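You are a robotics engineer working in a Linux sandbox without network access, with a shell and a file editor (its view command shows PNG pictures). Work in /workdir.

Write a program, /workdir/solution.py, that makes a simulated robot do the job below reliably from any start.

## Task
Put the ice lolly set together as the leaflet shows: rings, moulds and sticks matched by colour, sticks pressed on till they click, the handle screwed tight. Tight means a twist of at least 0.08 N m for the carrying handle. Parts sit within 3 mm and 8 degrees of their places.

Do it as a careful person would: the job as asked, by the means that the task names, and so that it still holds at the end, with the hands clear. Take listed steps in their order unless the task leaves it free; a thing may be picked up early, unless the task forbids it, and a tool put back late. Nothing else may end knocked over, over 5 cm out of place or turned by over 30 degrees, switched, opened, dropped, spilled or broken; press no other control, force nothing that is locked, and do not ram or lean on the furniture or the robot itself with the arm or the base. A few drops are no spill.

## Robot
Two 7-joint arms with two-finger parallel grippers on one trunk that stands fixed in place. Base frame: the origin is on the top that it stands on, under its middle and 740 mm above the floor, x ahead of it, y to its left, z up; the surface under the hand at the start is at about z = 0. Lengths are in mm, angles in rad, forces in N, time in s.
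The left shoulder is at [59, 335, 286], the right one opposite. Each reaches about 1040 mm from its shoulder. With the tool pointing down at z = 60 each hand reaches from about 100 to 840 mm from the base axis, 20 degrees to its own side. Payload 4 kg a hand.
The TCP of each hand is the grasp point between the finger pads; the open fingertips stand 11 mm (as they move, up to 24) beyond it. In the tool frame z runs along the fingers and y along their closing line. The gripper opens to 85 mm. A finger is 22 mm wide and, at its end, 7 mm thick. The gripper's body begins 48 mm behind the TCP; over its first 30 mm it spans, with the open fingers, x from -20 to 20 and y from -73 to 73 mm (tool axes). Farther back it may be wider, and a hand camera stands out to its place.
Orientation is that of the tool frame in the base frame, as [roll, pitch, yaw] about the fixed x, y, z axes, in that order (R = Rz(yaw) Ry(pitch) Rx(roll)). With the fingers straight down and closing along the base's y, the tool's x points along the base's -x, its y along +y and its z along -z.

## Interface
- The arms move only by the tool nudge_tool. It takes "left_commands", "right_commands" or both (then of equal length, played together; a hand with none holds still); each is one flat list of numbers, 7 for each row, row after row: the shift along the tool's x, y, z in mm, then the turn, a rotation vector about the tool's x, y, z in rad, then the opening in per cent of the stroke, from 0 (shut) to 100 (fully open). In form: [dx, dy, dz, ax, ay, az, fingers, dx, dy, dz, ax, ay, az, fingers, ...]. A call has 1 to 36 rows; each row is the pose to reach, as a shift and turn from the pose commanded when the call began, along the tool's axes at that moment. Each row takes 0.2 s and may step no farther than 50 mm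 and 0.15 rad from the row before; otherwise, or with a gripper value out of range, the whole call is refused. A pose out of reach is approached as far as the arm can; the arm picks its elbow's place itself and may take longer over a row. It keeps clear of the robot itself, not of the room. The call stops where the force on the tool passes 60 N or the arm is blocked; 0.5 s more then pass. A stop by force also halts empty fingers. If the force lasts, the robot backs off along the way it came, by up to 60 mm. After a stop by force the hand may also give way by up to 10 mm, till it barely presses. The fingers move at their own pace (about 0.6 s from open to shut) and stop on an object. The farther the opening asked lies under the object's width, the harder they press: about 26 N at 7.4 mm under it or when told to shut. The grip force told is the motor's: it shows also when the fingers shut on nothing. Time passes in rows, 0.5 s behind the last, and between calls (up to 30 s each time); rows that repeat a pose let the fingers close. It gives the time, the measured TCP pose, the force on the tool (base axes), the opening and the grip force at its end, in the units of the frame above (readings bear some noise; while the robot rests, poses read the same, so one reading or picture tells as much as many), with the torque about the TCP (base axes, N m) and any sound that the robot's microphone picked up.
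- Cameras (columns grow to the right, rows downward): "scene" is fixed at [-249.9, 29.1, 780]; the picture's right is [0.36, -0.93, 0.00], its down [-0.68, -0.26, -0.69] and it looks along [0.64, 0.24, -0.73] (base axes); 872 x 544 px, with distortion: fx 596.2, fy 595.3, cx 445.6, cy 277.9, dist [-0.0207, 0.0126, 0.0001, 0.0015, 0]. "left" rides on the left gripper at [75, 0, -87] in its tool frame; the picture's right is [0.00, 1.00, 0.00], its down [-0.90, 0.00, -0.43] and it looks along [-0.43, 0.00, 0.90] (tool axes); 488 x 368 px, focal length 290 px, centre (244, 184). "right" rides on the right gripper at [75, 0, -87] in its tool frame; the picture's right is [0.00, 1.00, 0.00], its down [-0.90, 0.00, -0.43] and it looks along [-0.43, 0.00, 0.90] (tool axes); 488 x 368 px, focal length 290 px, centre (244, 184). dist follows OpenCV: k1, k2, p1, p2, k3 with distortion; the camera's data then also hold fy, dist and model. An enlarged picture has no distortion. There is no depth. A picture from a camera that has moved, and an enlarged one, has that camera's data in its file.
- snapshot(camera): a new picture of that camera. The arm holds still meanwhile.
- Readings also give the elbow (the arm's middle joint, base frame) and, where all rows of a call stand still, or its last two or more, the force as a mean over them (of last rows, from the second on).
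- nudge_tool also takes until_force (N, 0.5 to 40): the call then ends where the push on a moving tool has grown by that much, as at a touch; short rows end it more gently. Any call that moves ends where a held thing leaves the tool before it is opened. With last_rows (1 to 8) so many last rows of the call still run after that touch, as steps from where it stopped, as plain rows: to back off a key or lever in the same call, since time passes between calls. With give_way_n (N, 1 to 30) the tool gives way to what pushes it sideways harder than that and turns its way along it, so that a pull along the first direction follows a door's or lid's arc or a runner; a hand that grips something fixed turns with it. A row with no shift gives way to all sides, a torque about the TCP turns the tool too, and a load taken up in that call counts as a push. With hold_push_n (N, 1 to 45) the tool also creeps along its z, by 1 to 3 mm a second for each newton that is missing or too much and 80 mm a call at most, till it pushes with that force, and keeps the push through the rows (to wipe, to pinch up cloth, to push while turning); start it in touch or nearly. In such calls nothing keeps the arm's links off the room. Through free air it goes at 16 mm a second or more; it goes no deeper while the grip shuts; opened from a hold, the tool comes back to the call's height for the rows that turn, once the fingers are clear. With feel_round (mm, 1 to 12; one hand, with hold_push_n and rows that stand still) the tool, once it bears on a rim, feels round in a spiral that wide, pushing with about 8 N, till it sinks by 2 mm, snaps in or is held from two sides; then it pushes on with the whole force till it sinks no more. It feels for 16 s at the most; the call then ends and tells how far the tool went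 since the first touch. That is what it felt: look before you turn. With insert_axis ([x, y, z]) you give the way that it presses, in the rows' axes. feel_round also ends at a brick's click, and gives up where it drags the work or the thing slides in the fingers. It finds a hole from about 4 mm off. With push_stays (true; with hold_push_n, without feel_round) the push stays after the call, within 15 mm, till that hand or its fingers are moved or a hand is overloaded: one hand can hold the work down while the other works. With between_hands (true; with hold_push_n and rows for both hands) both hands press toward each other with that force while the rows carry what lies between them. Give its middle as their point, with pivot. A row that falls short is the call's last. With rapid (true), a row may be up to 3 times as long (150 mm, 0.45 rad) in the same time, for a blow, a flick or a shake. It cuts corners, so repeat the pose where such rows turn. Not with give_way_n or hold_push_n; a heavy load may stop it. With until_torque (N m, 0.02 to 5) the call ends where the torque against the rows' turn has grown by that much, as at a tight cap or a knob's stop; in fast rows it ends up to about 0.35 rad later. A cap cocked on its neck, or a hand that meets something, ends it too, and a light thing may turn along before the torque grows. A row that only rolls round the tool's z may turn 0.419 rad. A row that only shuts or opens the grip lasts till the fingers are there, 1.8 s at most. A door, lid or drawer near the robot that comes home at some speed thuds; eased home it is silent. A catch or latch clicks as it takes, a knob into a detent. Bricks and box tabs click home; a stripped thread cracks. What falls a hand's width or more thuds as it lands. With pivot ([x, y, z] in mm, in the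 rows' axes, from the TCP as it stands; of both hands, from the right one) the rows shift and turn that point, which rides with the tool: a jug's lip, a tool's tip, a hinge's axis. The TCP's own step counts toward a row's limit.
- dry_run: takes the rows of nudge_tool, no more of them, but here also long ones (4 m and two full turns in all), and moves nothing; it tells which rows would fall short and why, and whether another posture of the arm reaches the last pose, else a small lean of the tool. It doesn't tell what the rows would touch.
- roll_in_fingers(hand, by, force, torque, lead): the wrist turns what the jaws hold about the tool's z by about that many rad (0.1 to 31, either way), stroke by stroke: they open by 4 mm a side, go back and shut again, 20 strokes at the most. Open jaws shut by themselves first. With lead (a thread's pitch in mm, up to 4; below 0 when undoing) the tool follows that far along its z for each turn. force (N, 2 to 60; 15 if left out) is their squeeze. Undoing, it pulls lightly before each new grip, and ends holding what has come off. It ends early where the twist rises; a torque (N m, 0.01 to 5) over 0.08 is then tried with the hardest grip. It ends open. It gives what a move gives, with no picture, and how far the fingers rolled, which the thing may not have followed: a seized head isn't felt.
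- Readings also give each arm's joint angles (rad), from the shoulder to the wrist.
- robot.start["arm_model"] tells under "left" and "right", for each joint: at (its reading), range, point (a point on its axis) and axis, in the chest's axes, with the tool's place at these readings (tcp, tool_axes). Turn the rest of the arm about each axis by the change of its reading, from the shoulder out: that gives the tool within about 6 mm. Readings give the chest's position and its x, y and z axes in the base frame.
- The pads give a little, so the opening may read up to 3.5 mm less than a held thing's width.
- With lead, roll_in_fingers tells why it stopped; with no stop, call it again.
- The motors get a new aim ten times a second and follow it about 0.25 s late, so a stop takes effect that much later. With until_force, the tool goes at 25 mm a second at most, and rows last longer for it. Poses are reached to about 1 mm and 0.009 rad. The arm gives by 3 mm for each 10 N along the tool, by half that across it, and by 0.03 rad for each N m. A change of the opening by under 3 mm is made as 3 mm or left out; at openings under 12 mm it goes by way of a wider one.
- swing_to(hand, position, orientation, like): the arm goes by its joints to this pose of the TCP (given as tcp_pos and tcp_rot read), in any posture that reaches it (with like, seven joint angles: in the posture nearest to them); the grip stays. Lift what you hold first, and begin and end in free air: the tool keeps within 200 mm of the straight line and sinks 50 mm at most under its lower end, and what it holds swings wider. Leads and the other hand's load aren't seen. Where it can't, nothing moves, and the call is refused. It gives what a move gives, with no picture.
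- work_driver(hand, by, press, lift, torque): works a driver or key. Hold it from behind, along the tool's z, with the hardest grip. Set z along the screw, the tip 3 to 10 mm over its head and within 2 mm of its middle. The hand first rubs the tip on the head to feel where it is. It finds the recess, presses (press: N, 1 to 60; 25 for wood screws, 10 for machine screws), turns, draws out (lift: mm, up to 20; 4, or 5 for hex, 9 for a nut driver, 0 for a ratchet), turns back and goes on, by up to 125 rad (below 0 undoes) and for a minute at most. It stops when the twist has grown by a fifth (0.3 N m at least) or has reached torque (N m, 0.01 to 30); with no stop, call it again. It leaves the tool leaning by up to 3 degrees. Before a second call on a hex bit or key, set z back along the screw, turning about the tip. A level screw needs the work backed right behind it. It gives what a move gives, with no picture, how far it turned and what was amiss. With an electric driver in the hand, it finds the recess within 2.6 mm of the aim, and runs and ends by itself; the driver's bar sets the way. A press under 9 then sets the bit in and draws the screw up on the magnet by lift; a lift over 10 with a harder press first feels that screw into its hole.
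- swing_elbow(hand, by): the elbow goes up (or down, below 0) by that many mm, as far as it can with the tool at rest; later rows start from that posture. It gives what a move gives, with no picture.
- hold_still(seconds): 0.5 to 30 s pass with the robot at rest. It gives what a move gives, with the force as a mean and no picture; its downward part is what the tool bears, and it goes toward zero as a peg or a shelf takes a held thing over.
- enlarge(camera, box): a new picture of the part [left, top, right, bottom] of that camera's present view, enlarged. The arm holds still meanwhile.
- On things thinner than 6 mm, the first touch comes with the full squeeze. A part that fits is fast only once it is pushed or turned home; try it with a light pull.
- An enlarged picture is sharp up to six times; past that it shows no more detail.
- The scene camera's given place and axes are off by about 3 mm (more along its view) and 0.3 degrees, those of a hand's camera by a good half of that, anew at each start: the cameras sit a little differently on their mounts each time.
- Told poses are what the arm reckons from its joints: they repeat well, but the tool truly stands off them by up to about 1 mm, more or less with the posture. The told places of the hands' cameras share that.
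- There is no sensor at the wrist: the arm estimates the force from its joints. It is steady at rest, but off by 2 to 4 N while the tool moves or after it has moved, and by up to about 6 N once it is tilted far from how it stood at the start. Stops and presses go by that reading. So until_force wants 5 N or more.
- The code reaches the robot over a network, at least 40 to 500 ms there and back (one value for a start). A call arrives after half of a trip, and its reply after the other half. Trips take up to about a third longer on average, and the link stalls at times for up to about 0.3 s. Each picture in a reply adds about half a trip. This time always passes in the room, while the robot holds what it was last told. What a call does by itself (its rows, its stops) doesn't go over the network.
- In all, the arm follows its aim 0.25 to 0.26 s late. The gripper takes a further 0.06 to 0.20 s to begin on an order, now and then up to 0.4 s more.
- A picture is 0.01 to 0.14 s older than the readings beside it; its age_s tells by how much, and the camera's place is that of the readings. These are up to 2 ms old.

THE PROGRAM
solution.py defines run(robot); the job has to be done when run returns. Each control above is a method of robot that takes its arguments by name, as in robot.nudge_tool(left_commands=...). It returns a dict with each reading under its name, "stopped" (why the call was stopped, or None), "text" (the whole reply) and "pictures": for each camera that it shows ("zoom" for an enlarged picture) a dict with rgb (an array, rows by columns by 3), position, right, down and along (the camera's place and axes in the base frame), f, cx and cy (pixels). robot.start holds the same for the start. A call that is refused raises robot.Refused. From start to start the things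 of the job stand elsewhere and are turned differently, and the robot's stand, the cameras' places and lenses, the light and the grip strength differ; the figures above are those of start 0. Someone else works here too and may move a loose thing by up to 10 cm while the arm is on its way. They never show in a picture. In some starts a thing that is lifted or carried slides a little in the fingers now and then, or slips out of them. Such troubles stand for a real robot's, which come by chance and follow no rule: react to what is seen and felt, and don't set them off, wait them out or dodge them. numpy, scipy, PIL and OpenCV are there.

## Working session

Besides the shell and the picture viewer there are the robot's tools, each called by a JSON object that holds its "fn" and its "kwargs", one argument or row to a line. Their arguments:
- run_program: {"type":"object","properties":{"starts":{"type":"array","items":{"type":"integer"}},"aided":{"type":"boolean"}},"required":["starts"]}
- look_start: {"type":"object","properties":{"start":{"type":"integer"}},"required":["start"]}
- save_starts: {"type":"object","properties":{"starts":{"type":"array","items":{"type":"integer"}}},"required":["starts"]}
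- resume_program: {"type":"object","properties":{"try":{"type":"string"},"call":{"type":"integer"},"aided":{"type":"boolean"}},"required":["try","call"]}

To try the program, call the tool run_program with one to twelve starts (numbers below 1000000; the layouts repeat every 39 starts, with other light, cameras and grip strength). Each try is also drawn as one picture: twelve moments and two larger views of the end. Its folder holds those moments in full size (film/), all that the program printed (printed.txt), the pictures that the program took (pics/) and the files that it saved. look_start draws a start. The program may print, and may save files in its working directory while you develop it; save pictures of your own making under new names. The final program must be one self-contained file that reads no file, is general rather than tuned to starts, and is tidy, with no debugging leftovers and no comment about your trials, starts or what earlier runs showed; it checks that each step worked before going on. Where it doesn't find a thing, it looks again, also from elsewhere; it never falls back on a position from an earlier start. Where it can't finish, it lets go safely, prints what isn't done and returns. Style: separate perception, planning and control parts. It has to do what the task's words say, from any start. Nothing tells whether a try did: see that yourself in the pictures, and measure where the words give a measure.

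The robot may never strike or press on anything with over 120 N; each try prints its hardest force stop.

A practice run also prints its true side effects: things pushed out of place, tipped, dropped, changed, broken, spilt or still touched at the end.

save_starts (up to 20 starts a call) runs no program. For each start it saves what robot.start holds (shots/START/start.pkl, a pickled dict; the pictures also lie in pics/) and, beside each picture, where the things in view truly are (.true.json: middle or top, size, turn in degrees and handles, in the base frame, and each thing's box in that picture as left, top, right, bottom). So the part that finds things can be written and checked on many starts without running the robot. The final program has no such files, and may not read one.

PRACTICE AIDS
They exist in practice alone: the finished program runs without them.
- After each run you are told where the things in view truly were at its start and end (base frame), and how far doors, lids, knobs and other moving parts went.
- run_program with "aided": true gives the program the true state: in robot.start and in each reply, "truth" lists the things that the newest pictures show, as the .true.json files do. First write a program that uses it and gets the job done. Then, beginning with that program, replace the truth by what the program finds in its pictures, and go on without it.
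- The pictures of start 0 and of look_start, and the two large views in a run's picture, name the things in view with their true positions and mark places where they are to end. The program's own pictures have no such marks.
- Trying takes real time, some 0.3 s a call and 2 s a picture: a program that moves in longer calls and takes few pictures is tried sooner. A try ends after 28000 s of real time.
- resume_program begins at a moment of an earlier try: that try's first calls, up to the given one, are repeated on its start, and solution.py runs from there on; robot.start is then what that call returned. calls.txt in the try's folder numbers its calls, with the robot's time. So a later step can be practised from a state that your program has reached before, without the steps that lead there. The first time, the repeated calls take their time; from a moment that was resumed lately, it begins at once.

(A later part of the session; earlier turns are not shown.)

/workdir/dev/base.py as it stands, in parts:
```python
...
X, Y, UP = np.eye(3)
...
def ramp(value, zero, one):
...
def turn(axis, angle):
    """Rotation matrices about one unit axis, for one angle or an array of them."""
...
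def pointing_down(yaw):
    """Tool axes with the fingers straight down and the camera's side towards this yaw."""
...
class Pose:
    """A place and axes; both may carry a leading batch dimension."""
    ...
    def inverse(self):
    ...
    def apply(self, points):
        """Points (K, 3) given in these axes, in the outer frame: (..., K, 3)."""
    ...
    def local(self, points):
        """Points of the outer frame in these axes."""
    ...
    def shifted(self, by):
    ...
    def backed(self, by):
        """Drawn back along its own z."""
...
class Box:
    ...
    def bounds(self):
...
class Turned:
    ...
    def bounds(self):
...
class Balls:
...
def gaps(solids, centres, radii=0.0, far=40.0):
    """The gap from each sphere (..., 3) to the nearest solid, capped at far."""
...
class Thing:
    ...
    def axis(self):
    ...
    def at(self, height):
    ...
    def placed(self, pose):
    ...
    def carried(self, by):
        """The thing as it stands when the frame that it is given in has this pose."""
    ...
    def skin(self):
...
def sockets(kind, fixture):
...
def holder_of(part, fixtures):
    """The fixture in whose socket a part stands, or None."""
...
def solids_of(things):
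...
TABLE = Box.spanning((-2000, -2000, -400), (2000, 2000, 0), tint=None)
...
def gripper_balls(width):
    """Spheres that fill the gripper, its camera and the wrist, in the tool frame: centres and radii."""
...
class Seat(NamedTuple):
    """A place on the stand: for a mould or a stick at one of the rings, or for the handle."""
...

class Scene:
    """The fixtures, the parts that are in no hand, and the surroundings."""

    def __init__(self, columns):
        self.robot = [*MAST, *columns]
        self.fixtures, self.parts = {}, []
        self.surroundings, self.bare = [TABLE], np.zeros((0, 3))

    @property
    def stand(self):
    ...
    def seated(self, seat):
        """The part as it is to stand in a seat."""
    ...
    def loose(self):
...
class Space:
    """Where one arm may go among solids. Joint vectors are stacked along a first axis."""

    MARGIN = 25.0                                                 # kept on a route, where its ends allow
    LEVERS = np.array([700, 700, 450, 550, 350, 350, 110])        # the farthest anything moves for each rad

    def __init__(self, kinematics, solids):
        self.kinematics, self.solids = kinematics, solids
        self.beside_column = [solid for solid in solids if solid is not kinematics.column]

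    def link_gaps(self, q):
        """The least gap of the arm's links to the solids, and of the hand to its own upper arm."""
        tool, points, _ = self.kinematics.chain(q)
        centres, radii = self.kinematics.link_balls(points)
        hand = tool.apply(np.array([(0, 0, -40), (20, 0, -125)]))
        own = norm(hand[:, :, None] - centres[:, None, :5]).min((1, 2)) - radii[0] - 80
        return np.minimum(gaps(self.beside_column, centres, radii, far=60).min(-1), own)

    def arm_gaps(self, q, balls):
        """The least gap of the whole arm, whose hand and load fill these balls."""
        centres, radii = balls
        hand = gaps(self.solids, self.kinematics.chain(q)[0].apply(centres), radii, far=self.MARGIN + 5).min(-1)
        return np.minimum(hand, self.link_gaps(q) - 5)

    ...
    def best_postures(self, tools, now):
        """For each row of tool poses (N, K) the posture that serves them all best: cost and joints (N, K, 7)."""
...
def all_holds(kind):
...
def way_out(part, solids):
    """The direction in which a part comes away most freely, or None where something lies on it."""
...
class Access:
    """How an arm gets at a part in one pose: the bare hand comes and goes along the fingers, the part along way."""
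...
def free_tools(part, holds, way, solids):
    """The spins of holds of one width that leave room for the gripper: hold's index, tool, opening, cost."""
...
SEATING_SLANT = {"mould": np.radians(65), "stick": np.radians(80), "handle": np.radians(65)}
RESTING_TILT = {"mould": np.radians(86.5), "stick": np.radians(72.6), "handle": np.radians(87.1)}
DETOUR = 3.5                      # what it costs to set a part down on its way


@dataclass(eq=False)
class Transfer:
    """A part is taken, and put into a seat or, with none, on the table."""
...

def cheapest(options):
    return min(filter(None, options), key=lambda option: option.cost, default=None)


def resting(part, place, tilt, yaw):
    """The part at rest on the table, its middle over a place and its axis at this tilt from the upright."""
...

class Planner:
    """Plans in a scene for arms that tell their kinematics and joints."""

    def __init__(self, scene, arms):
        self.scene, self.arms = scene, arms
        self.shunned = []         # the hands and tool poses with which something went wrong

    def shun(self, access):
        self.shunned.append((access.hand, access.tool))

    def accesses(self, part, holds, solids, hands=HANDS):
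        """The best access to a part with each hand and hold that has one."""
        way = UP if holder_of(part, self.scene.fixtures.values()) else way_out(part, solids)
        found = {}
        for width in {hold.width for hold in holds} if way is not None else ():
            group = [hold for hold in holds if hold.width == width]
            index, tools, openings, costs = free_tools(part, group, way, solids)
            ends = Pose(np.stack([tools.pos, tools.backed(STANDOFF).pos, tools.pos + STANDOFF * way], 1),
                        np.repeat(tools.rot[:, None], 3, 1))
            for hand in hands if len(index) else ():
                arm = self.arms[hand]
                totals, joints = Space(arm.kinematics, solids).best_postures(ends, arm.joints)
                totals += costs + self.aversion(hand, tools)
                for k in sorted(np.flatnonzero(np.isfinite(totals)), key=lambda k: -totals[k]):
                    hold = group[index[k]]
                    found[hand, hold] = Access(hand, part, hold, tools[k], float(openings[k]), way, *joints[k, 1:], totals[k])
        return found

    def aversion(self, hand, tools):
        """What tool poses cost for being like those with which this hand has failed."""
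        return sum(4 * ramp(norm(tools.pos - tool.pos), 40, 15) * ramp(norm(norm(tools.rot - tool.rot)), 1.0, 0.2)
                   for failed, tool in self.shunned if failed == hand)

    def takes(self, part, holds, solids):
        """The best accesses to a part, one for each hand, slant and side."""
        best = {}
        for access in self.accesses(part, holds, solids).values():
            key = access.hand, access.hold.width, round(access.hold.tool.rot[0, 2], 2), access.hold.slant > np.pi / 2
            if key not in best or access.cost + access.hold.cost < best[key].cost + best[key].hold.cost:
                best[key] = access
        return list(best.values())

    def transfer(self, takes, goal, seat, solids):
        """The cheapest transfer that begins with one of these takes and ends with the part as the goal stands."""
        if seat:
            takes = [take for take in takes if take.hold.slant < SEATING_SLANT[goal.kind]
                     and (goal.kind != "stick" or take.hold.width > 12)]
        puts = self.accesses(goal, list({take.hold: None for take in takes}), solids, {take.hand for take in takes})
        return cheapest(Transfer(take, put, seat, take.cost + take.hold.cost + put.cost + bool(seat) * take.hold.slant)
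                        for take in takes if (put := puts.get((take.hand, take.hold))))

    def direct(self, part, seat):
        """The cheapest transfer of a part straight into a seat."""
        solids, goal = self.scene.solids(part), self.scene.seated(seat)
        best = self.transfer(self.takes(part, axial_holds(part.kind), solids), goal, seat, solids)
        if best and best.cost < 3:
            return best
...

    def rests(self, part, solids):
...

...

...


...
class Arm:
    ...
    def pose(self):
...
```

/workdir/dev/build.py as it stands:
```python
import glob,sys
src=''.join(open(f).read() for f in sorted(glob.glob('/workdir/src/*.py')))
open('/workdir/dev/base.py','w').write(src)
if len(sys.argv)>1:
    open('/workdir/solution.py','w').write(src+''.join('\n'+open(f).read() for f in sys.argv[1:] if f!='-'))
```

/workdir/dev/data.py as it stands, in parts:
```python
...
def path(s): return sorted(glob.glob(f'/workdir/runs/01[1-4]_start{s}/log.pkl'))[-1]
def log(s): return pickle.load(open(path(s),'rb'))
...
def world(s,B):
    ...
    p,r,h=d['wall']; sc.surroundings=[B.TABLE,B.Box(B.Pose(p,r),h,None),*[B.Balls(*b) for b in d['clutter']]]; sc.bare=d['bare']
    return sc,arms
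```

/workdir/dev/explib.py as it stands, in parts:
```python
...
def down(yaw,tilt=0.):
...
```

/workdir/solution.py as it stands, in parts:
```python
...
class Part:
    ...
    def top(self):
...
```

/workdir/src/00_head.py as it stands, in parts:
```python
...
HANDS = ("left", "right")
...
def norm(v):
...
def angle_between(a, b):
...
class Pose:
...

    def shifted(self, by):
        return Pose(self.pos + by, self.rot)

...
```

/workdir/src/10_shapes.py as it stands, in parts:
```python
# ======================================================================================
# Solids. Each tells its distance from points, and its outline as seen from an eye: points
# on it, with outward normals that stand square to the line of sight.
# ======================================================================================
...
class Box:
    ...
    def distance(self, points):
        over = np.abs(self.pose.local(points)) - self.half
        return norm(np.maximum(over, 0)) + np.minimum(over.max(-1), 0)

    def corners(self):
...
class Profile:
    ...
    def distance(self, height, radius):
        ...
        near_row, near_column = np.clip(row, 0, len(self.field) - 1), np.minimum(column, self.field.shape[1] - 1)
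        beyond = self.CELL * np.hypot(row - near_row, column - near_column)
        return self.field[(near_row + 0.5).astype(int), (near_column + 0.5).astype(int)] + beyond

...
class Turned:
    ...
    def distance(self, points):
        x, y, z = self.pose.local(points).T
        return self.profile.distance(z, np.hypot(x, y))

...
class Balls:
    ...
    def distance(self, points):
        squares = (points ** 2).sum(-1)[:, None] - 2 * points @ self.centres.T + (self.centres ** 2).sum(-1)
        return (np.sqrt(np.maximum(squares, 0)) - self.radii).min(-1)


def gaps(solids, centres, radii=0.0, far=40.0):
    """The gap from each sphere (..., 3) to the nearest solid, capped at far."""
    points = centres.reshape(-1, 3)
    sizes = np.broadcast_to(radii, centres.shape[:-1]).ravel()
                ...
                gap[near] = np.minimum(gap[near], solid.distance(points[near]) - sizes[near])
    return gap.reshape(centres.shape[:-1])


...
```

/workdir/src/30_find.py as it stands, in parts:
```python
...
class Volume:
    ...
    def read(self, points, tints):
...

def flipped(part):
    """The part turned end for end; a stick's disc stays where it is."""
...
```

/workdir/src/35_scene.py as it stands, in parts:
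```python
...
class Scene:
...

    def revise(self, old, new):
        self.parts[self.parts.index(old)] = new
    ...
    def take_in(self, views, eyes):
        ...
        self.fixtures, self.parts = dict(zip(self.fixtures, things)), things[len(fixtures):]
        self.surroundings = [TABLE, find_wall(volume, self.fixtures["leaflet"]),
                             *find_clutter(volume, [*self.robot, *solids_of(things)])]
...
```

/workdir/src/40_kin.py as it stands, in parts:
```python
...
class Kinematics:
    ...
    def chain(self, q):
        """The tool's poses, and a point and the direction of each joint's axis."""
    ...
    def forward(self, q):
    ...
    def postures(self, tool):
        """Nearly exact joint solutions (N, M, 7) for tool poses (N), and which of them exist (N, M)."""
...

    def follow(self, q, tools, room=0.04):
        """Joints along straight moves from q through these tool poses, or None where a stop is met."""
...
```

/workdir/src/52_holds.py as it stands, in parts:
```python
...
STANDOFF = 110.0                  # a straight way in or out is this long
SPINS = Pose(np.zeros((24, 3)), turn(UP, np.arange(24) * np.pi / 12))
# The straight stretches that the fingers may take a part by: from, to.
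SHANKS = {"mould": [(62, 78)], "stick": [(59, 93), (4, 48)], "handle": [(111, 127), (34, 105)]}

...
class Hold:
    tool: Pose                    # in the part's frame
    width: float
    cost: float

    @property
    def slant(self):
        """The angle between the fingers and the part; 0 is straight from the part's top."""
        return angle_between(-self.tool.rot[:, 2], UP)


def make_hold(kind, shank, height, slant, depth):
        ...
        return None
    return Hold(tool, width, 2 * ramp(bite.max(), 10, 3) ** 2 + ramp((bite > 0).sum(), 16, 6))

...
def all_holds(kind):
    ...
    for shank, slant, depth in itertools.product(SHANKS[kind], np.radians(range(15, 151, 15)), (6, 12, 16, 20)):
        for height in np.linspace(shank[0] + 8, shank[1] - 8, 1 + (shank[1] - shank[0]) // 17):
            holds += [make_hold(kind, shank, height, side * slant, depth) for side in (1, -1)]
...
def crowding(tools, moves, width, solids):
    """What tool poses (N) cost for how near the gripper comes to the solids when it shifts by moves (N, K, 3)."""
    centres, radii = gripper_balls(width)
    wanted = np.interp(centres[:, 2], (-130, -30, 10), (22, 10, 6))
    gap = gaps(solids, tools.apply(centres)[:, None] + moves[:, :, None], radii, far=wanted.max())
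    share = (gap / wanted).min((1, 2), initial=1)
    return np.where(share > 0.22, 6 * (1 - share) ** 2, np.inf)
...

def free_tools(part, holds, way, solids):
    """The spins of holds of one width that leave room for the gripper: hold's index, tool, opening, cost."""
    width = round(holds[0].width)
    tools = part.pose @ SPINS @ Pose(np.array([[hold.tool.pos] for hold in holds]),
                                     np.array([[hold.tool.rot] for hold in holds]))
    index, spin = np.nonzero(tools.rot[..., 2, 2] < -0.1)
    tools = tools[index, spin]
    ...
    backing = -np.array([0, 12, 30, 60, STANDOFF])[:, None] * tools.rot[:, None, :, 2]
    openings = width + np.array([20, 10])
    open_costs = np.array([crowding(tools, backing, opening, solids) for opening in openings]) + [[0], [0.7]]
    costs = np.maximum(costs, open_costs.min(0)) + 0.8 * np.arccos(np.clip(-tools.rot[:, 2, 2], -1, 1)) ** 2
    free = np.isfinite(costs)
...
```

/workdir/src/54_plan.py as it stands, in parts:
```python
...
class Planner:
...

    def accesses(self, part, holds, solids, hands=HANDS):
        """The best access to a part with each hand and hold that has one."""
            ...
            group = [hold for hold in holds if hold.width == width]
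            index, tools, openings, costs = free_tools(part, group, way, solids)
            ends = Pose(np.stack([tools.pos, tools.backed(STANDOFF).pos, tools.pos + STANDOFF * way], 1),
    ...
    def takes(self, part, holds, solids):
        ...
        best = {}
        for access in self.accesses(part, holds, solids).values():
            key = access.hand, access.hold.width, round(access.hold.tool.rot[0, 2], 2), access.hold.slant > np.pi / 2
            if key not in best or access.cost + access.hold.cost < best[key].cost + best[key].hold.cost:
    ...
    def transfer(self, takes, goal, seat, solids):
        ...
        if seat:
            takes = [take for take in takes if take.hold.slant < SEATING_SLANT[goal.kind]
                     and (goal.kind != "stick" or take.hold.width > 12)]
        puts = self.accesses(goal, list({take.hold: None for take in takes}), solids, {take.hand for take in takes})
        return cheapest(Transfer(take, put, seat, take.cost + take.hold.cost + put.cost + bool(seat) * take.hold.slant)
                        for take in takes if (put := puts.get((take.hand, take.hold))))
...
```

```bash
cd /workdir && cat > dev/t13.py <<'E'
import sys,time; sys.path.insert(0,'dev')
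import data,base as B
from base import *
for s in map(int,sys.argv[1:]):
    sc,arms=data.world(s,B); pl=Planner(sc,arms)
    p=[p for p in sc.parts if p.kind=='handle'][0]
    solids=sc.solids(*sc.parts)
    bd=sc.fixtures['stick board']
    print(s,'foot',p.at(0).round(),'top',p.at(132).round(),'in board',bd.pose.local(p.at(np.array([0,132]))).round().tolist())
    for so in solids:
        g=gaps([so],p.skin()).min()
        if g<8: print('   near',type(so).__name__,so.bounds[0].round(),round(g,1))
    way=way_out(p,solids); print('  way',way)
    if way is None: way=UP
    for w in (14,31):
        g=[h for h in all_holds('handle') if h.width==w]
        i,t,o,c=free_tools(p,g,way,solids); print('  width',w,len(i),c.min() if len(c) else None)
    print('  takes',len(pl.takes(p,all_holds('handle'),solids)))
E
export OMP_NUM_THREADS=1 OPENBLAS_NUM_THREADS=1; python3 dev/t13.py 6 35 36
python3 - <<'E'
import sys; sys.path.insert(0,'/workdir/dev')
import data,cv2,numpy as np
ims=[data.log(s)[i]['pic']['rgb'][...,::-1] for s in (6,36) for i in (12,14)]
cv2.imwrite('/workdir/v/a.png',np.hstack(ims))
E
```

```text
6 foot [ 91. 156.  17.] top [184.  63.  24.] in board [[39.0, -118.0, 17.0], [40.0, 14.0, 24.0]]
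   near Box [   0.    0. -200.] 6.8
   near Box [202. 101.   4.] -0.9
   near Box [202. 101.  34.] 7.6
   near Box [156.  54.  15.] 7.4
  way [0. 0. 1.]
  width 14 0 None
  width 31 0 None
  takes 0
35 foot [ 88. 151.  16.] top [185.  62.  24.] in board [[45.0, -116.0, 17.0], [40.0, 16.0, 24.0]]
   near Box [   0.    0. -200.] 6.4
   near Box [202. 101.   4.] -1.0
   near Box [202. 101.  34.] 7.4
   near Box [155.  54.  15.] 6.8
  way [0. 0. 1.]
  width 14 8 3.5854498597322784
  width 31 0 None
  takes 6
36 foot [40. 85. 15.] top [153.  16.  26.] in board [[77.0, -102.0, 15.0], [46.0, 26.0, 26.0]]
   near Box [   0.    0. -200.] 4.8
   near Box [167.  67.   4.] -3.3
   near Box [120.  20.  15.] 1.3
  way [0. 0. 1.]
  width 14 0 None
  width 31 0 None
  takes 0
```

View /workdir/v/a.png

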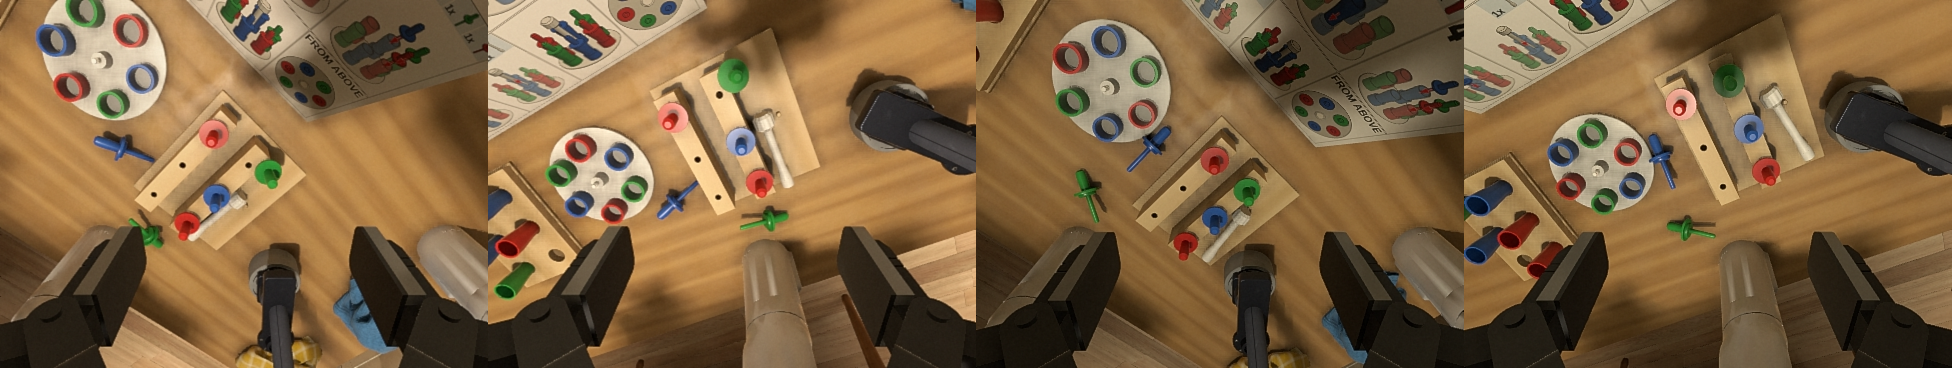

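```bash
cd /workdir && python3 - <<'E'
p='src/52_holds.py'; s=open(p).read()
s=s.replace('''SPINS = Pose(np.zeros((24, 3)), turn(UP, np.arange(24) * np.pi / 12))
''','')
s=s.replace('"handle": [(111, 127), (34, 105)]}','"handle": [(111, 127), (34, 105), (0, 16)]}')
s=s.replace('''    gap = gaps(solids, tools.apply(centres)[:, None] + moves[:, :, None], radii, far=wanted.max())
''','''    grazing = 2 * UP              # the fingertips may come down to what a part lies on
    gap = gaps(solids, tools.apply(centres)[:, None] + moves[:, :, None] + grazing, radii, far=wanted.max())
''')
s=s.replace('''    tools = part.pose @ SPINS @ Pose(np.array([[hold.tool.pos] for hold in holds]),
                                     np.array([[hold.tool.rot] for hold in holds]))
''','''    spins = np.radians(np.arange(0, 360, 15) if part.axis[2] > 0.8 else np.arange(0, 360, 7.5))
    tools = part.pose @ Pose(np.zeros((len(spins), 3)), turn(UP, spins)) @ Pose(
        np.array([[hold.tool.pos] for hold in holds]), np.array([[hold.tool.rot] for hold in holds]))
''')
s=s.replace('''    openings = width + np.array([20, 10])
    open_costs = np.array([crowding(tools, backing, opening, solids) for opening in openings]) + [[0], [0.7]]
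''','''    openings = width + np.array([20, 12, 7])
    open_costs = np.array([crowding(tools, backing, opening, solids) for opening in openings]) + [[0], [0.6], [1.8]]
''')
open(p,'w').write(s)
p='src/30_find.py'; s=open(p).read()
s=s.replace('''def flipped(part):''','''def settled(part, fixtures, solids):
    """The part, moved a little up or down till it just bears on what is under it."""
    holder = holder_of(part, fixtures)
    if holder and holder.kind == "stand":
        return part
    if holder:
        return part.placed(part.pose.shifted((sockets(part.kind, holder)[0] - part.pose.pos) * UP))
    lifts = np.arange(-4, 4.1, 0.5)
    free = gaps(solids, part.skin() + lifts[:, None, None] * UP, far=2).min(-1) > -0.3
    return part.placed(part.pose.shifted(lifts[free.argmax()] * UP)) if free[-1] and not free[0] else part


def flipped(part):''')
open(p,'w').write(s)
p='src/35_scene.py'; s=open(p).read()
s=s.replace('''        self.surroundings = [TABLE, find_wall''','''        self.parts = [self.settled(part, part) for part in self.parts]
        self.surroundings = [TABLE, find_wall''')
s=s.replace('''    def revise(self''','''    def settled(self, part, instead_of):
        return settled(part, self.fixtures.values(), self.solids(instead_of))

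    def revise(self''')
open(p,'w').write(s)
p='dev/data.py'; s=open(p).read()
s=s.replace("    return sc,arms","    sc.parts=[sc.settled(p,p) for p in sc.parts]\n    return sc,arms")
open(p,'w').write(s)
E
export OMP_NUM_THREADS=1 OPENBLAS_NUM_THREADS=1; python3 dev/build.py; python3 dev/t13.py 6 35 36 | grep -v near; time python3 dev/t12.py 0 6 15 30 35 36
```

```text
6 foot [ 91. 156.  18.] top [184.  63.  25.] in board [[39.0, -118.0, 18.0], [40.0, 14.0, 25.0]]
  way [0. 0. 1.]
  width 14 15 4.298902876243433
  width 31 0 None
  takes 11
35 foot [ 88. 151.  17.] top [185.  62.  25.] in board [[45.0, -116.0, 18.0], [40.0, 16.0, 25.0]]
  way [0. 0. 1.]
  width 14 48 2.9527352765680077
  width 31 0 None
  takes 25
36 foot [40. 85. 18.] top [153.  16.  29.] in board [[77.0, -102.0, 18.0], [46.0, 26.0, 29.0]]
  way [0.28734789 0.         0.95782629]
  width 14 24 2.0336715475562266
  width 31 16 1.9317936093357373
  takes 29
0 blue stick(254,217,t112) 2.4/4.9/3.7
6 handle(137,110,t87) 5.8/5.8/5.7
15 
30 blue mould(477,355,t87) 4.9
35 handle(137,106,t87) 3.9/3.9/3.7
36 
real	3m11.471s
user	2m52.802s
sys	0m18.600s
```

```bash
cd /workdir && grep -n "\.distance(" src/*.py; python3 - <<'E'
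p='src/10_shapes.py'; s=open(p).read()
s=s.replace('''# Solids. Each tells its distance from points, and its outline as seen from an eye: points
# on it, with outward normals that stand square to the line of sight.''','''# Solids. Each tells its distance from points (3, N), and its outline as seen from an eye:
# points on it, with outward normals that stand square to the line of sight.''')
s=s.replace('''        over = np.abs(self.pose.local(points)) - self.half
        return norm(np.maximum(over, 0)) + np.minimum(over.max(-1), 0)
''','''        over = np.abs(self.pose.local_columns(points)) - self.half[:, None].astype(np.float32)
        return np.sqrt((np.maximum(over, 0) ** 2).sum(0)) + np.minimum(over.max(0), 0)
''')
s=s.replace('''        x, y, z = self.pose.local(points).T
        return self.profile.distance(z, np.hypot(x, y))''','''        x, y, z = self.pose.local_columns(points)
        return self.profile.distance(z, np.sqrt(x * x + y * y))''')
s=s.replace("beyond = self.CELL * np.hypot(row - near_row, column - near_column)","beyond = self.CELL * np.sqrt((row - near_row) ** 2 + (column - near_column) ** 2)")
s=s.replace('''        squares = (points ** 2).sum(-1)[:, None] - 2 * points @ self.centres.T + (self.centres ** 2).sum(-1)
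        return (np.sqrt(np.maximum(squares, 0)) - self.radii).min(-1)
''','''        squares = (points ** 2).sum(0) - 2 * self.centres @ points + (self.centres ** 2).sum(-1)[:, None]
        return (np.sqrt(np.maximum(squares, 0)) - self.radii[:, None]).min(0)
''')
a=s.index('    points = centres.reshape(-1, 3)'); b=s.index('    return gap.reshape')
s=s[:a]+'''    points = np.ascontiguousarray(centres.reshape(-1, 3).T, np.float32)
    sizes = np.broadcast_to(np.float32(radii), centres.shape[:-1]).ravel()
    gap = np.full(len(sizes), far, np.float32)
    if len(sizes):
        low, high, largest, squares = points.min(1), points.max(1), sizes.max(), (points ** 2).sum(0)
        for solid in solids:
            middle, reach = solid.bounds
            within = reach + far + largest
            if norm(middle - np.clip(middle, low, high)) < within:
                near = slice(None) if reach > 200 else np.flatnonzero(
                    squares - np.float32(2 * middle) @ points < np.float32(within ** 2 - middle @ middle))
                gap[near] = np.minimum(gap[near], solid.distance(points[:, near]) - sizes[near])
'''+s[b:]
open(p,'w').write(s)
p='src/00_head.py'; s=open(p).read()
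s=s.replace('''    def shifted(self''','''    def local_columns(self, points):
        """As local, but quicker for many points (3, N) of single precision."""
        return np.float32(self.rot.T) @ (points - np.float32(self.pos)[:, None])

    def shifted(self''')
open(p,'w').write(s)
p='src/52_holds.py'; s=open(p).read()
a=s.index('def free_tools')
s=s[:a]+'''def free_tools(part, holds, way, solids, sift):
    """The spins of holds of one width that leave the gripper room: the holds' indices, tools, openings, costs.

    With sift, only the most promising of the holds that slant alike is followed up at each spin."""
    width, steps = holds[0].width, np.array([0, 12, 30, 60, STANDOFF])[:, None]
    spins = np.radians(np.arange(0, 360, 15 if part.axis[2] > 0.8 else 7.5))
    tools = part.pose @ Pose(np.zeros((len(spins), 3)), turn(UP, spins)) @ Pose(
        np.array([[hold.tool.pos] for hold in holds]), np.array([[hold.tool.rot] for hold in holds]))
    downward = tools.rot[..., 2, 2] < -0.1
    promise = np.full(downward.shape, np.inf)
    promise[downward] = crowding(tools[downward], 0 * UP, width + 7, solids)
    if sift:
        promise += [[hold.cost] for hold in holds]
        slants = np.array([hold.slant for hold in holds])
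        for alike in slants == np.unique(slants)[:, None]:
            promise[alike[:, None] & (promise > promise[alike].min(0))] = np.inf
    index, spin = np.nonzero(np.isfinite(promise))
    tools = tools[index, spin]
    carrying = crowding(tools, steps * way, width, solids)
    costs, openings = np.full(len(index), np.inf), np.zeros(len(index))
    for opening, narrowness in ((width + 20, 0), (width + 12, 0.6), (width + 7, 1.8)):
        rest = np.flatnonzero(costs > carrying + narrowness)
        bare = crowding(tools[rest], -steps * tools.rot[rest, None, :, 2], opening, solids)
        tried = np.maximum(carrying[rest], bare) + narrowness
        openings[rest[tried < costs[rest]]] = opening
        costs[rest] = np.minimum(costs[rest], tried)
    costs += 0.8 * np.arccos(np.clip(-tools.rot[:, 2, 2], -1, 1)) ** 2
    free = np.isfinite(costs)
    return index[free], tools[free], openings[free], costs[free]
'''
s=s.replace('''when it shifts by moves (N, K, 3)."""''','''when it shifts by moves (..., 3)."""''')
s=s.replace("moves[:, :, None] + grazing","(moves + grazing)[..., None, :]")
s=s.replace('''    width: float
    cost: float

    @property
    def slant(self):
        """The angle between the fingers and the part; 0 is straight from the part's top."""
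        return angle_between(-self.tool.rot[:, 2], UP)
''','''    slant: float                  # of the fingers to the part; 0 is straight from its top
    width: int
    cost: float
''')
s=s.replace("return Hold(tool, width, 2","return Hold(tool, slant, width, 2")
s=s.replace("for height in np.linspace(shank[0] + 8, shank[1] - 8, 1 + (shank[1] - shank[0]) // 17):","for height in np.linspace(shank[0] + 8, shank[1] - 8, 1 + (shank[1] - shank[0]) // 20):")
open(p,'w').write(s)
p='src/54_plan.py'; s=open(p).read()
s=s.replace("def accesses(self, part, holds, solids, hands=HANDS):","def accesses(self, part, holds, solids, hands=HANDS, sift=False):")
s=s.replace("free_tools(part, group, way, solids)","free_tools(part, group, way, solids, sift)")
s=s.replace("self.accesses(part, holds, solids).values()","self.accesses(part, holds, solids, sift=True).values()")
s=s.replace("key = access.hand, access.hold.width, round(access.hold.tool.rot[0, 2], 2), access.hold.slant > np.pi / 2","key = access.hand, access.hold.width, access.hold.slant")
s=s.replace("take.hold.slant < SEATING","abs(take.hold.slant) < SEATING").replace("bool(seat) * take.hold.slant","bool(seat) * abs(take.hold.slant)")
open(p,'w').write(s)
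E
export OMP_NUM_THREADS=1 OPENBLAS_NUM_THREADS=1; python3 dev/build.py; python3 -m cProfile -s tottime dev/t12.py 0 6 30 36 | head -24
```

```text
src/10_shapes.py:115:        return self.profile.distance(z, np.hypot(x, y))
src/10_shapes.py:149:                gap[near] = np.minimum(gap[near], solid.distance(points[near]) - sizes[near])
0 blue stick(254,217,t112) 2.4/4.9/3.7
6 handle(137,110,t87) 6.2/6.2/5.7
30 blue mould(477,355,t87) 4.9
36 
         1705509 function calls (1688978 primitive calls) in 27.919 seconds

   Ordered by: internal time

   ncalls  tottime  percall  cumtime  percall filename:lineno(function)
     1719    7.554    0.004   19.379    0.011 base.py:265(gaps)
    16540    3.602    0.000    3.602    0.000 base.py:107(local_columns)
     6502    2.064    0.000    5.041    0.001 base.py:154(distance)
    10038    1.749    0.000    2.288    0.000 base.py:188(distance)
      180    1.698    0.009    2.520    0.014 base.py:1012(chain)
    63188    1.528    0.000    1.528    0.000 {method 'reduce' of 'numpy.ufunc' objects}
     5013    0.965    0.000    0.989    0.000 base.py:99(apply)
    14019    0.829    0.000    0.829    0.000 {method 'nonzero' of 'numpy.ndarray' objects}
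     3019    0.734    0.000    0.789    0.000 base.py:48(turn)
      540    0.567    0.001   18.655    0.035 base.py:1246(crowding)
    27715    0.471    0.000    0.471    0.000 {method 'astype' of 'numpy.ndarray' objects}
    34453    0.460    0.000    0.880    0.000 _linalg.py:2623(norm)
    37328    0.336    0.000    0.336    0.000 _methods.py:98(_clip)
    10038    0.328    0.000    3.941    0.000 base.py:240(distance)
      172    0.276    0.002    0.290    0.002 base.py:1083(link_balls)
```

```bash
cd /workdir && df -h . | tail -1; free -g | head -2; ls runs/011_start0/pics | head -5; du -sh runs/011_start0; python3 - <<'E'
p='src/50_route.py'; s=open(p).read()
s=s.replace('''    """Where one arm may go among solids. Joint vectors are stacked along a first axis."""''','''    """Where one arm may go among solids and beside the other arm. Joint vectors are stacked along a first axis."""''')
s=s.replace('''    def __init__(self, kinematics, solids):
        self.kinematics, self.solids = kinematics, solids
        self.beside_column = [solid for solid in solids if solid is not kinematics.column]
''','''    def __init__(self, kinematics, solids, other_arm):
        self.kinematics, self.solids, self.other_arm = kinematics, solids, other_arm
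        self.beside_column = [solid for solid in solids if solid is not kinematics.column]
''')
a=s.index('    def link_gaps'); b=s.index('    def arm_gaps')
s=s[:a]+'''    def link_gaps(self, q):
        """The least gap of the arm's links to the solids, of the hand to its own upper arm, and between the arms."""
        centres, radii = self.kinematics.balls(q)
        own = norm(centres[:, -3:, None] - centres[:, None, :5]) - radii[-3:, None] - radii[:5]
        return np.min([gaps(self.beside_column, centres[:, :-3], radii[:-3], far=60).min(-1), own.min((1, 2)),
                       gaps([self.other_arm], centres, radii, far=60).min(-1)], 0)

'''+s[b:]
open(p,'w').write(s)
p='src/40_kin.py'; s=open(p).read()
a=s.index('    def follow('); 
s=s[:a]+'''    def balls(self, q):
        """Spheres that fill the upper arm (five), the forearm (five) and, roughly, the hand (three)."""
        tool, points, _ = self.chain(q)
        t = np.linspace(0.2, 1, 5)[:, None]
        shoulder, elbow, wrist = (points[:, i, None] for i in (1, 3, 5))
        centres = [shoulder + t * (elbow - shoulder), elbow + t * (wrist - elbow),
                   tool.apply(np.array([(0, 0, -215), (25, 0, -125), (0, 0, -35)]))]
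        return np.concatenate(centres, 1), np.array([62.0] * 5 + [56, 52, 50, 50, 54] + [52, 80, 65])

    def body(self, q):
        """The arm in one posture, as a solid."""
        centres, radii = self.balls(q[None])
        return Balls(centres[0], radii)
'''
open(p,'w').write(s)

p='src/54_plan.py'; s=open(p).read()
a=s.index('class Planner:')
s=s[:a]+'''class Planner:
    """Plans in a scene, for arms that tell their kinematics and joints; one works while the other is parked."""

    def __init__(self, scene, arms):
        self.scene, self.arms, self.rng = scene, arms, np.random.default_rng(0)
        self.shunned = []         # hands and tool poses with which something went wrong
        self.halves = None        # the stand's two halves, in the order in which they are filled
        self.parked = {}
        for hand, arm in arms.items():
            q, exists = arm.kinematics.postures(PARKED[hand][None])
            self.parked[hand] = q[0, np.where(exists[0], arm.kinematics.AWKWARDNESS, np.inf).argmin()]

    def space(self, hand, solids, other_joints=None):
        other = other_hand(hand)
        joints = self.parked[other] if other_joints is None else other_joints
        return Space(self.arms[hand].kinematics, solids, self.arms[other].kinematics.body(joints))

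    def posture(self, hand, tool):
        """The best joints for a tool pose in free air, or None."""
        costs, joints = self.space(hand, self.scene.solids()).best_postures(tool[None, None], self.arms[hand].joints)
        return joints[0, 0] if np.isfinite(costs[0]) else None

    def route(self, hand, goal, balls):
        space = self.space(hand, self.scene.solids(), self.arms[other_hand(hand)].joints)
        return space.route(self.arms[hand].joints, goal, balls, self.rng)

    def shun(self, access):
        self.shunned.append((access.hand, access.tool))

    def aversion(self, hand, tools):
        """What tool poses cost for being like those with which this hand has failed."""
        return sum(3 * ramp(norm(tools.pos - tool.pos), 40, 15) * ramp(norm(norm(tools.rot - tool.rot)), 1.0, 0.2)
                   for failed, tool in self.shunned if failed == hand)

    def accesses(self, part, holds, solids, hands=HANDS, sift=False):
        """The best access to a part with each hand and hold that has one."""
        way = UP if holder_of(part, self.scene.fixtures.values()) else way_out(part, solids)
        found = {}
        for width in sorted({hold.width for hold in holds}) if way is not None else ():
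            group = [hold for hold in holds if hold.width == width]
            index, tools, openings, costs = free_tools(part, group, way, solids, sift)
            ends = Pose(np.stack([tools.pos, tools.backed(STANDOFF).pos, tools.pos + STANDOFF * way], 1),
                        np.repeat(tools.rot[:, None], 3, 1))
            for hand in hands if len(index) else ():
                totals, joints = self.space(hand, solids).best_postures(ends, self.arms[hand].joints)
                totals += costs + self.aversion(hand, tools)
                for k in sorted(np.flatnonzero(np.isfinite(totals)), key=lambda k: -totals[k]):
                    hold = group[index[k]]
                    found[hand, hold] = Access(hand, part, hold, tools[k], openings[k], way, *joints[k, 1:], totals[k])
        return found

    def takes(self, part, holds, solids):
        """The best ways to take a part, one for each hand, width and slant; their cost includes the hold's."""
        takes = [replace(access, cost=access.cost + access.hold.cost)
                 for access in self.accesses(part, holds, solids, sift=True).values()]
        return list({(take.hand, take.hold.width, take.hold.slant): take
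                     for take in sorted(takes, key=lambda take: -take.cost)}.values())

    def transfer(self, takes, goal, solids, seat=None):
        """The cheapest transfer that begins with one of these takes and leaves the part as the goal stands."""
        hands = [hand for hand in HANDS if any(take.hand == hand for take in takes)]
        puts = self.accesses(goal, list({take.hold: None for take in takes}), solids, hands)
        return cheapest(Transfer(take, put, seat, take.cost + put.cost + bool(seat) * abs(take.hold.slant))
                        for take in takes if (put := puts.get((take.hand, take.hold))))

    def into_seat(self, takes, seat, solids):
        firm = [take for take in takes if abs(take.hold.slant) < SEATING_SLANT[seat.kind] and take.hold.width > 12]
        return self.transfer(firm, self.scene.seated(seat), solids, seat)

    def rests(self, part, solids):
        """Poses in which a part may be set down, at a few spots of bare table, the handiest first."""
        places = self.scene.bare
        room = gaps([solid for solid in solids if solid is not TABLE], places + 30 * UP, far=130)
        reach = np.min([np.abs(norm((places - arm.kinematics.shoulder)[:, :2]) - 430) for arm in self.arms.values()], 0)
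        merit = room - 0.2 * reach - 0.12 * norm(places - self.scene.stand.pose.pos) - 0.05 * norm(places - part.middle)
        spots = []
        for place in places[[k for k in np.argsort(-merit) if room[k] > 75]]:
            if len(spots) < 3 and all(norm(place - spot) > 160 for spot in spots):
                spots.append(place)
        upright = [resting(part, spot, 0.0, 0.0) for spot in spots if part.kind == "mould"]
        return upright + [resting(part, spot, RESTING_TILT[part.kind], yaw)
                          for spot in spots for yaw in np.arange(8) * np.pi / 4]

    def aside(self, takes, seats, solids, beat=np.inf):
        """The best transfer to the table from where the part goes on into one of the seats, if it costs under beat."""
        best = None
        floor = min((take.cost for take in takes), default=np.inf) + DETOUR
        for rest in self.rests(takes[0].part, solids) if floor < beat else ():
            first = self.transfer(takes, rest, solids)
            if first and first.cost + DETOUR < beat:
                onward = self.takes(rest, (axial_holds if rest.axis[2] > 0.9 else all_holds)(rest.kind), solids)
                then = cheapest(self.into_seat(onward, seat, solids) for seat in seats)
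                cost = first.cost + DETOUR + (then.cost if then else DEAD_END)
                if cost < beat:
                    best, beat = replace(first, cost=cost), cost
                if beat < floor + 4:
                    break
        return best

    def seats_for(self, part, seats=SEATS):
        occupants = self.scene.occupants()
        return [seat for seat in seats if (seat.kind, seat.colour) == (part.kind, part.colour) and seat not in occupants]

    def out_of_the_way(self, part):
        solids = self.scene.solids(part)
        return self.aside(self.takes(part, all_holds(part.kind), solids), self.seats_for(part), solids)

    def filling(self, seats):
        """The best transfer towards filling one of these seats: straight in if that is easy enough."""
        wanted = {part: mine for part in self.scene.loose() if (mine := self.seats_for(part, seats))}
        solids, best = {part: self.scene.solids(part) for part in wanted}, None
        for holds in (axial_holds, all_holds):
            takes = {part: self.takes(part, holds(part.kind), solids[part]) for part in wanted}
            best = cheapest(self.into_seat(takes[part], seat, solids[part]) for part in wanted for seat in wanted[part])
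            if best and best.cost < 4:
                return best
        for part in sorted(wanted, key=lambda part: min((take.cost for take in takes[part]), default=np.inf)):
            best = self.aside(takes[part], wanted[part], solids[part], best.cost - 1 if best else DEAD_END) or best
        return best or self.unblocking(wanted)

    def unblocking(self, parts):
        """A transfer that takes away a loose part which keeps the hands from one of these."""
        for part, other in itertools.product(parts, self.scene.loose()):
            if other is not part and norm(other.middle - part.middle) < 140:
                before, after = (self.effort(part, self.scene.solids(part, *gone)) for gone in ((), (other,)))
                if after < before - 3 and (transfer := self.out_of_the_way(other)):
                    return transfer
        return None

    def effort(self, part, solids):
        return min((take.cost for take in self.takes(part, all_holds(part.kind), solids)), default=DEAD_END)

    def rescue(self):
        """A transfer that takes a stick or the handle away from where the moulds, once seated, would shut it in."""
        moulds = solids_of(self.scene.seated(seat) for seat in SEATS if seat.kind == "mould")
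        for part in self.scene.loose():
            near = gaps(moulds, part.skin(), far=60).min() < 50
            if part.kind != "mould" and near and not holder_of(part, self.scene.fixtures.values()):
                now, later = (self.effort(part, self.scene.solids(part) + more) for more in ([], moulds))
                if later > max(now + 2, 4.5) and (transfer := self.out_of_the_way(part)):
                    return transfer
        return None

    def steps(self):
        """The seats in the leaflet's steps: three neighbouring moulds, the other three, their sticks, the handle."""
        if self.halves is None:
            rings, leaflet = sockets("mould", self.scene.stand), self.scene.fixtures["leaflet"].pose.pos
            self.halves = sorted([(2, 1, 0), (5, 4, 3)], key=lambda half: norm(rings[half[1]] - leaflet))
        return [*([Seat(kind, ring) for ring in half] for kind in ("mould", "stick") for half in self.halves),
                [Seat("handle")]]

    def next_transfer(self):
        """What to move next; a later step is begun only when nothing more can be done for an earlier one."""
        occupants = self.scene.occupants()
        if not occupants and (transfer := self.rescue()):
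            return transfer
        for step in self.steps():
            ready = [seat for seat in step if seat.kind != "stick" or Seat("mould", seat.index) in occupants]
            if transfer := self.filling(ready):
                return transfer
        return None

    def onward(self, transfer, held):
        """The transfer, planned anew for the part as it now sits in the fingers; else any way to set it down."""
        tool = held.pose.inverse()
        hold = replace(transfer.take.hold, tool=tool, slant=angle_between(-tool.rot[:, 2], UP))
        takes, solids = [replace(transfer.take, hold=hold, cost=0.0)], self.scene.solids()
        if transfer.seat in self.seats_for(held):
            planned = self.into_seat(takes, transfer.seat, solids)
        else:
            planned = None if transfer.seat else self.transfer(takes, transfer.put.part, solids)
        return planned or self.aside(takes, self.seats_for(held), solids)
'''
s=s.replace('''DETOUR = 3.5                      # what it costs to set a part down on its way
''','''DETOUR = 3.5                      # what it costs to set a part down on its way
DEAD_END = 50.0                   # what it costs to have no way on
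PARKED = {"left": Pose(np.array([230.0, 500, 520]), pointing_down(np.radians(-80))),
          "right": Pose(np.array([200.0, -190, 560]), pointing_down(np.pi))}
''')
s=s.replace('''def cheapest(''','''def other_hand(hand):
    return HANDS[1 - HANDS.index(hand)]


def cheapest(''')
open(p,'w').write(s)
p='src/35_scene.py'; s=open(p).read()
s=s.replace('''class Scene:''','''SEATS = [*(Seat(kind, ring) for kind in ("mould", "stick") for ring in range(6)), Seat("handle")]


class Scene:''')
open(p,'w').write(s)
E
cat > dev/t14.py <<'E'
import sys,time; sys.path.insert(0,'dev')
import data,base as B
from base import *
def balls(w,held=None):
    c,r=gripper_balls(round(w))
    if held: k=held.skin(); c=np.vstack([c,k]); r=np.concatenate([r,np.full(len(k),2.)])
    return c,r
for s in map(int,sys.argv[1:]):
    sc,arms=data.world(s,B); pl=Planner(sc,arms); o=[]; t0=time.time(); tr=0; L=0
    for h in HANDS: arms[h].joints=pl.parked[h]
    def go(h,q,b):
        global tr,L
        t=time.time(); r=pl.route(h,q,b); tr+=time.time()-t
        if r is None: o.append('NOROUTE')
        else: L+=sum(0.75+np.abs(a-b).max()/0.35 for a,b in zip(r,r[1:]))
        arms[h].joints=q
    for n in range(25):
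        t=pl.next_transfer()
        if not t: break
        h=t.take.hand; p=t.take.part; oh=other_hand(h)
        if np.abs(arms[oh].joints-pl.parked[oh]).max()>0.01: go(oh,pl.parked[oh],balls(30))
        go(h,t.take.backed,balls(t.take.opening)); sc.parts.remove(p); arms[h].joints=t.take.lifted
        held=p.carried(t.take.tool.inverse()); go(h,t.put.lifted,balls(t.take.hold.width,held)); arms[h].joints=t.put.backed
        sc.parts.append(p.placed(t.put.part.pose))
        if t.cost>3.5 or not t.seat:
            o.append(f"{p.kind[0]}{h[0].upper()}{np.degrees(t.take.hold.slant):.0f}"+('' if t.seat else f'>({t.put.part.middle[0]:.0f},{t.put.part.middle[1]:.0f})')+f":{t.take.cost:.1f}+{t.put.cost:.1f}")
    print(s,len(sc.occupants()),f'n{n} {time.time()-t0:.0f}s/{tr:.0f}s swing{L:.0f}',*o,flush=True)
E
export OMP_NUM_THREADS=1 OPENBLAS_NUM_THREADS=1; python3 dev/build.py; python3 dev/t14.py 0 8 > v/a.txt 2>&1 & python3 dev/t14.py 6 30 36; wait; cat v/a.txt
```

```text
/dev/vda        252G  2.5G   79G   4% /
               total        used        free      shared  buff/cache   available
Mem:               3           0           3           0           0           3
000_left.json
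000_left.png
000_right.json
000_right.png
000_scene.json
21M	runs/011_start0
6 13 n14 34s/21s swing110 NOROUTE NOROUTE sL75:6.6+2.0 hL60>(360,620):5.9+0.5
30 12 n15 27s/8s swing160 mL120>(300,620):4.9+0.5 sL-75>(300,620):1.7+0.4 sL-75>(300,620):1.9+0.1 NOROUTE NOROUTE hR60:2.4+1.3
36 12 n12 10s/2s swing104 sL75:4.6+2.0 hL-45:3.8+1.9
0 13 n16 42s/7s swing260 sL-105>(240,460):3.0+1.1 sR120>(260,480):1.1+1.0 sR60>(300,-160):3.3+0.8 hL60:4.3+1.4
8 13 n15 55s/4s swing238 sL-60:4.4+1.2 sL75:4.6+2.0 sL-75:5.2+1.7 sL105>(360,-140):1.2+0.9 sL-60>(360,-140):4.3+1.5
```

```bash
cd /workdir && python3 - <<'E'
p='dev/t14.py'; s=open(p).read()
s=s.replace("if r is None: o.append('NOROUTE')","if r is None:\n            sp=pl.space(h,sc.solids(),arms[other_hand(h)].joints); e=np.array([arms[h].joints,q]); o.append(f'NOROUTE {h} {e.round(2).tolist()} {sp.arm_gaps(e,b).round()} {sp.link_gaps(e).round()} {[arms[h].kinematics.forward(x).pos.round().tolist() for x in e]}')")
s=s.replace("*o,flush=True)","*o,*[f'LEFT {p.name}{p.middle.round()} t{np.degrees(np.arccos(p.axis[2])):.0f} e{pl.effort(p,sc.solids(p)):.1f}' for p in sc.loose()],flush=True)")
open(p,'w').write(s)
E
export OMP_NUM_THREADS=1 OPENBLAS_NUM_THREADS=1; python3 dev/t14.py 6 > v/a.txt 2>&1 & python3 dev/t14.py 30 36; wait; cat v/a.txt
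```

```text
30 12 n15 29s/8s swing160 mL120>(300,620):4.9+0.5 sL-75>(300,620):1.7+0.4 sL-75>(300,620):1.9+0.1 NOROUTE right [[-2.36, 0.16, -3.14, 1.17, -0.0, 2.14, 2.36], [1.35, 0.95, -0.88, 1.37, 0.91, 1.63, 0.04]] [30. 30.] [60. 46.] [[182.0, -172.0, 560.0], [69.0, 145.0, 141.0]] NOROUTE right [[1.22, 0.9, -0.93, 1.48, 0.93, 1.6, 0.06], [0.95, 0.66, 0.0, 1.6, -1.69, 0.53, 2.05]] [28. 30.] [33. 60.] [[114.0, 120.0, 153.0], [352.0, 345.0, 265.0]] hR60:2.4+1.3 LEFT blue stick[285. 260.  23.] t111 e0.6
36 12 n12 13s/2s swing104 sL75:4.6+2.0 hL-45:3.8+1.9 LEFT blue stick[268. 173.  23.] t111 e0.7
6 13 n14 31s/20s swing110 NOROUTE left [[-0.15, 0.4, 0.0, 1.77, -0.42, 1.33, -0.73], [2.87, 0.58, 0.65, 2.28, -0.05, 0.96, 0.58]] [30. 30.] [60. 60.] [[401.0, 256.0, 226.0], [-8.0, 189.0, 109.0]] NOROUTE left [[2.92, 0.46, 0.79, 2.44, 0.05, 0.9, 0.61], [1.25, 0.69, 0.0, 2.11, -2.34, -1.54, 0.25]] [28. 30.] [60. 60.] [[51.0, 214.0, 131.0], [325.0, 235.0, 235.0]] sL75:6.6+2.0 hL60>(360,620):5.9+0.5
```

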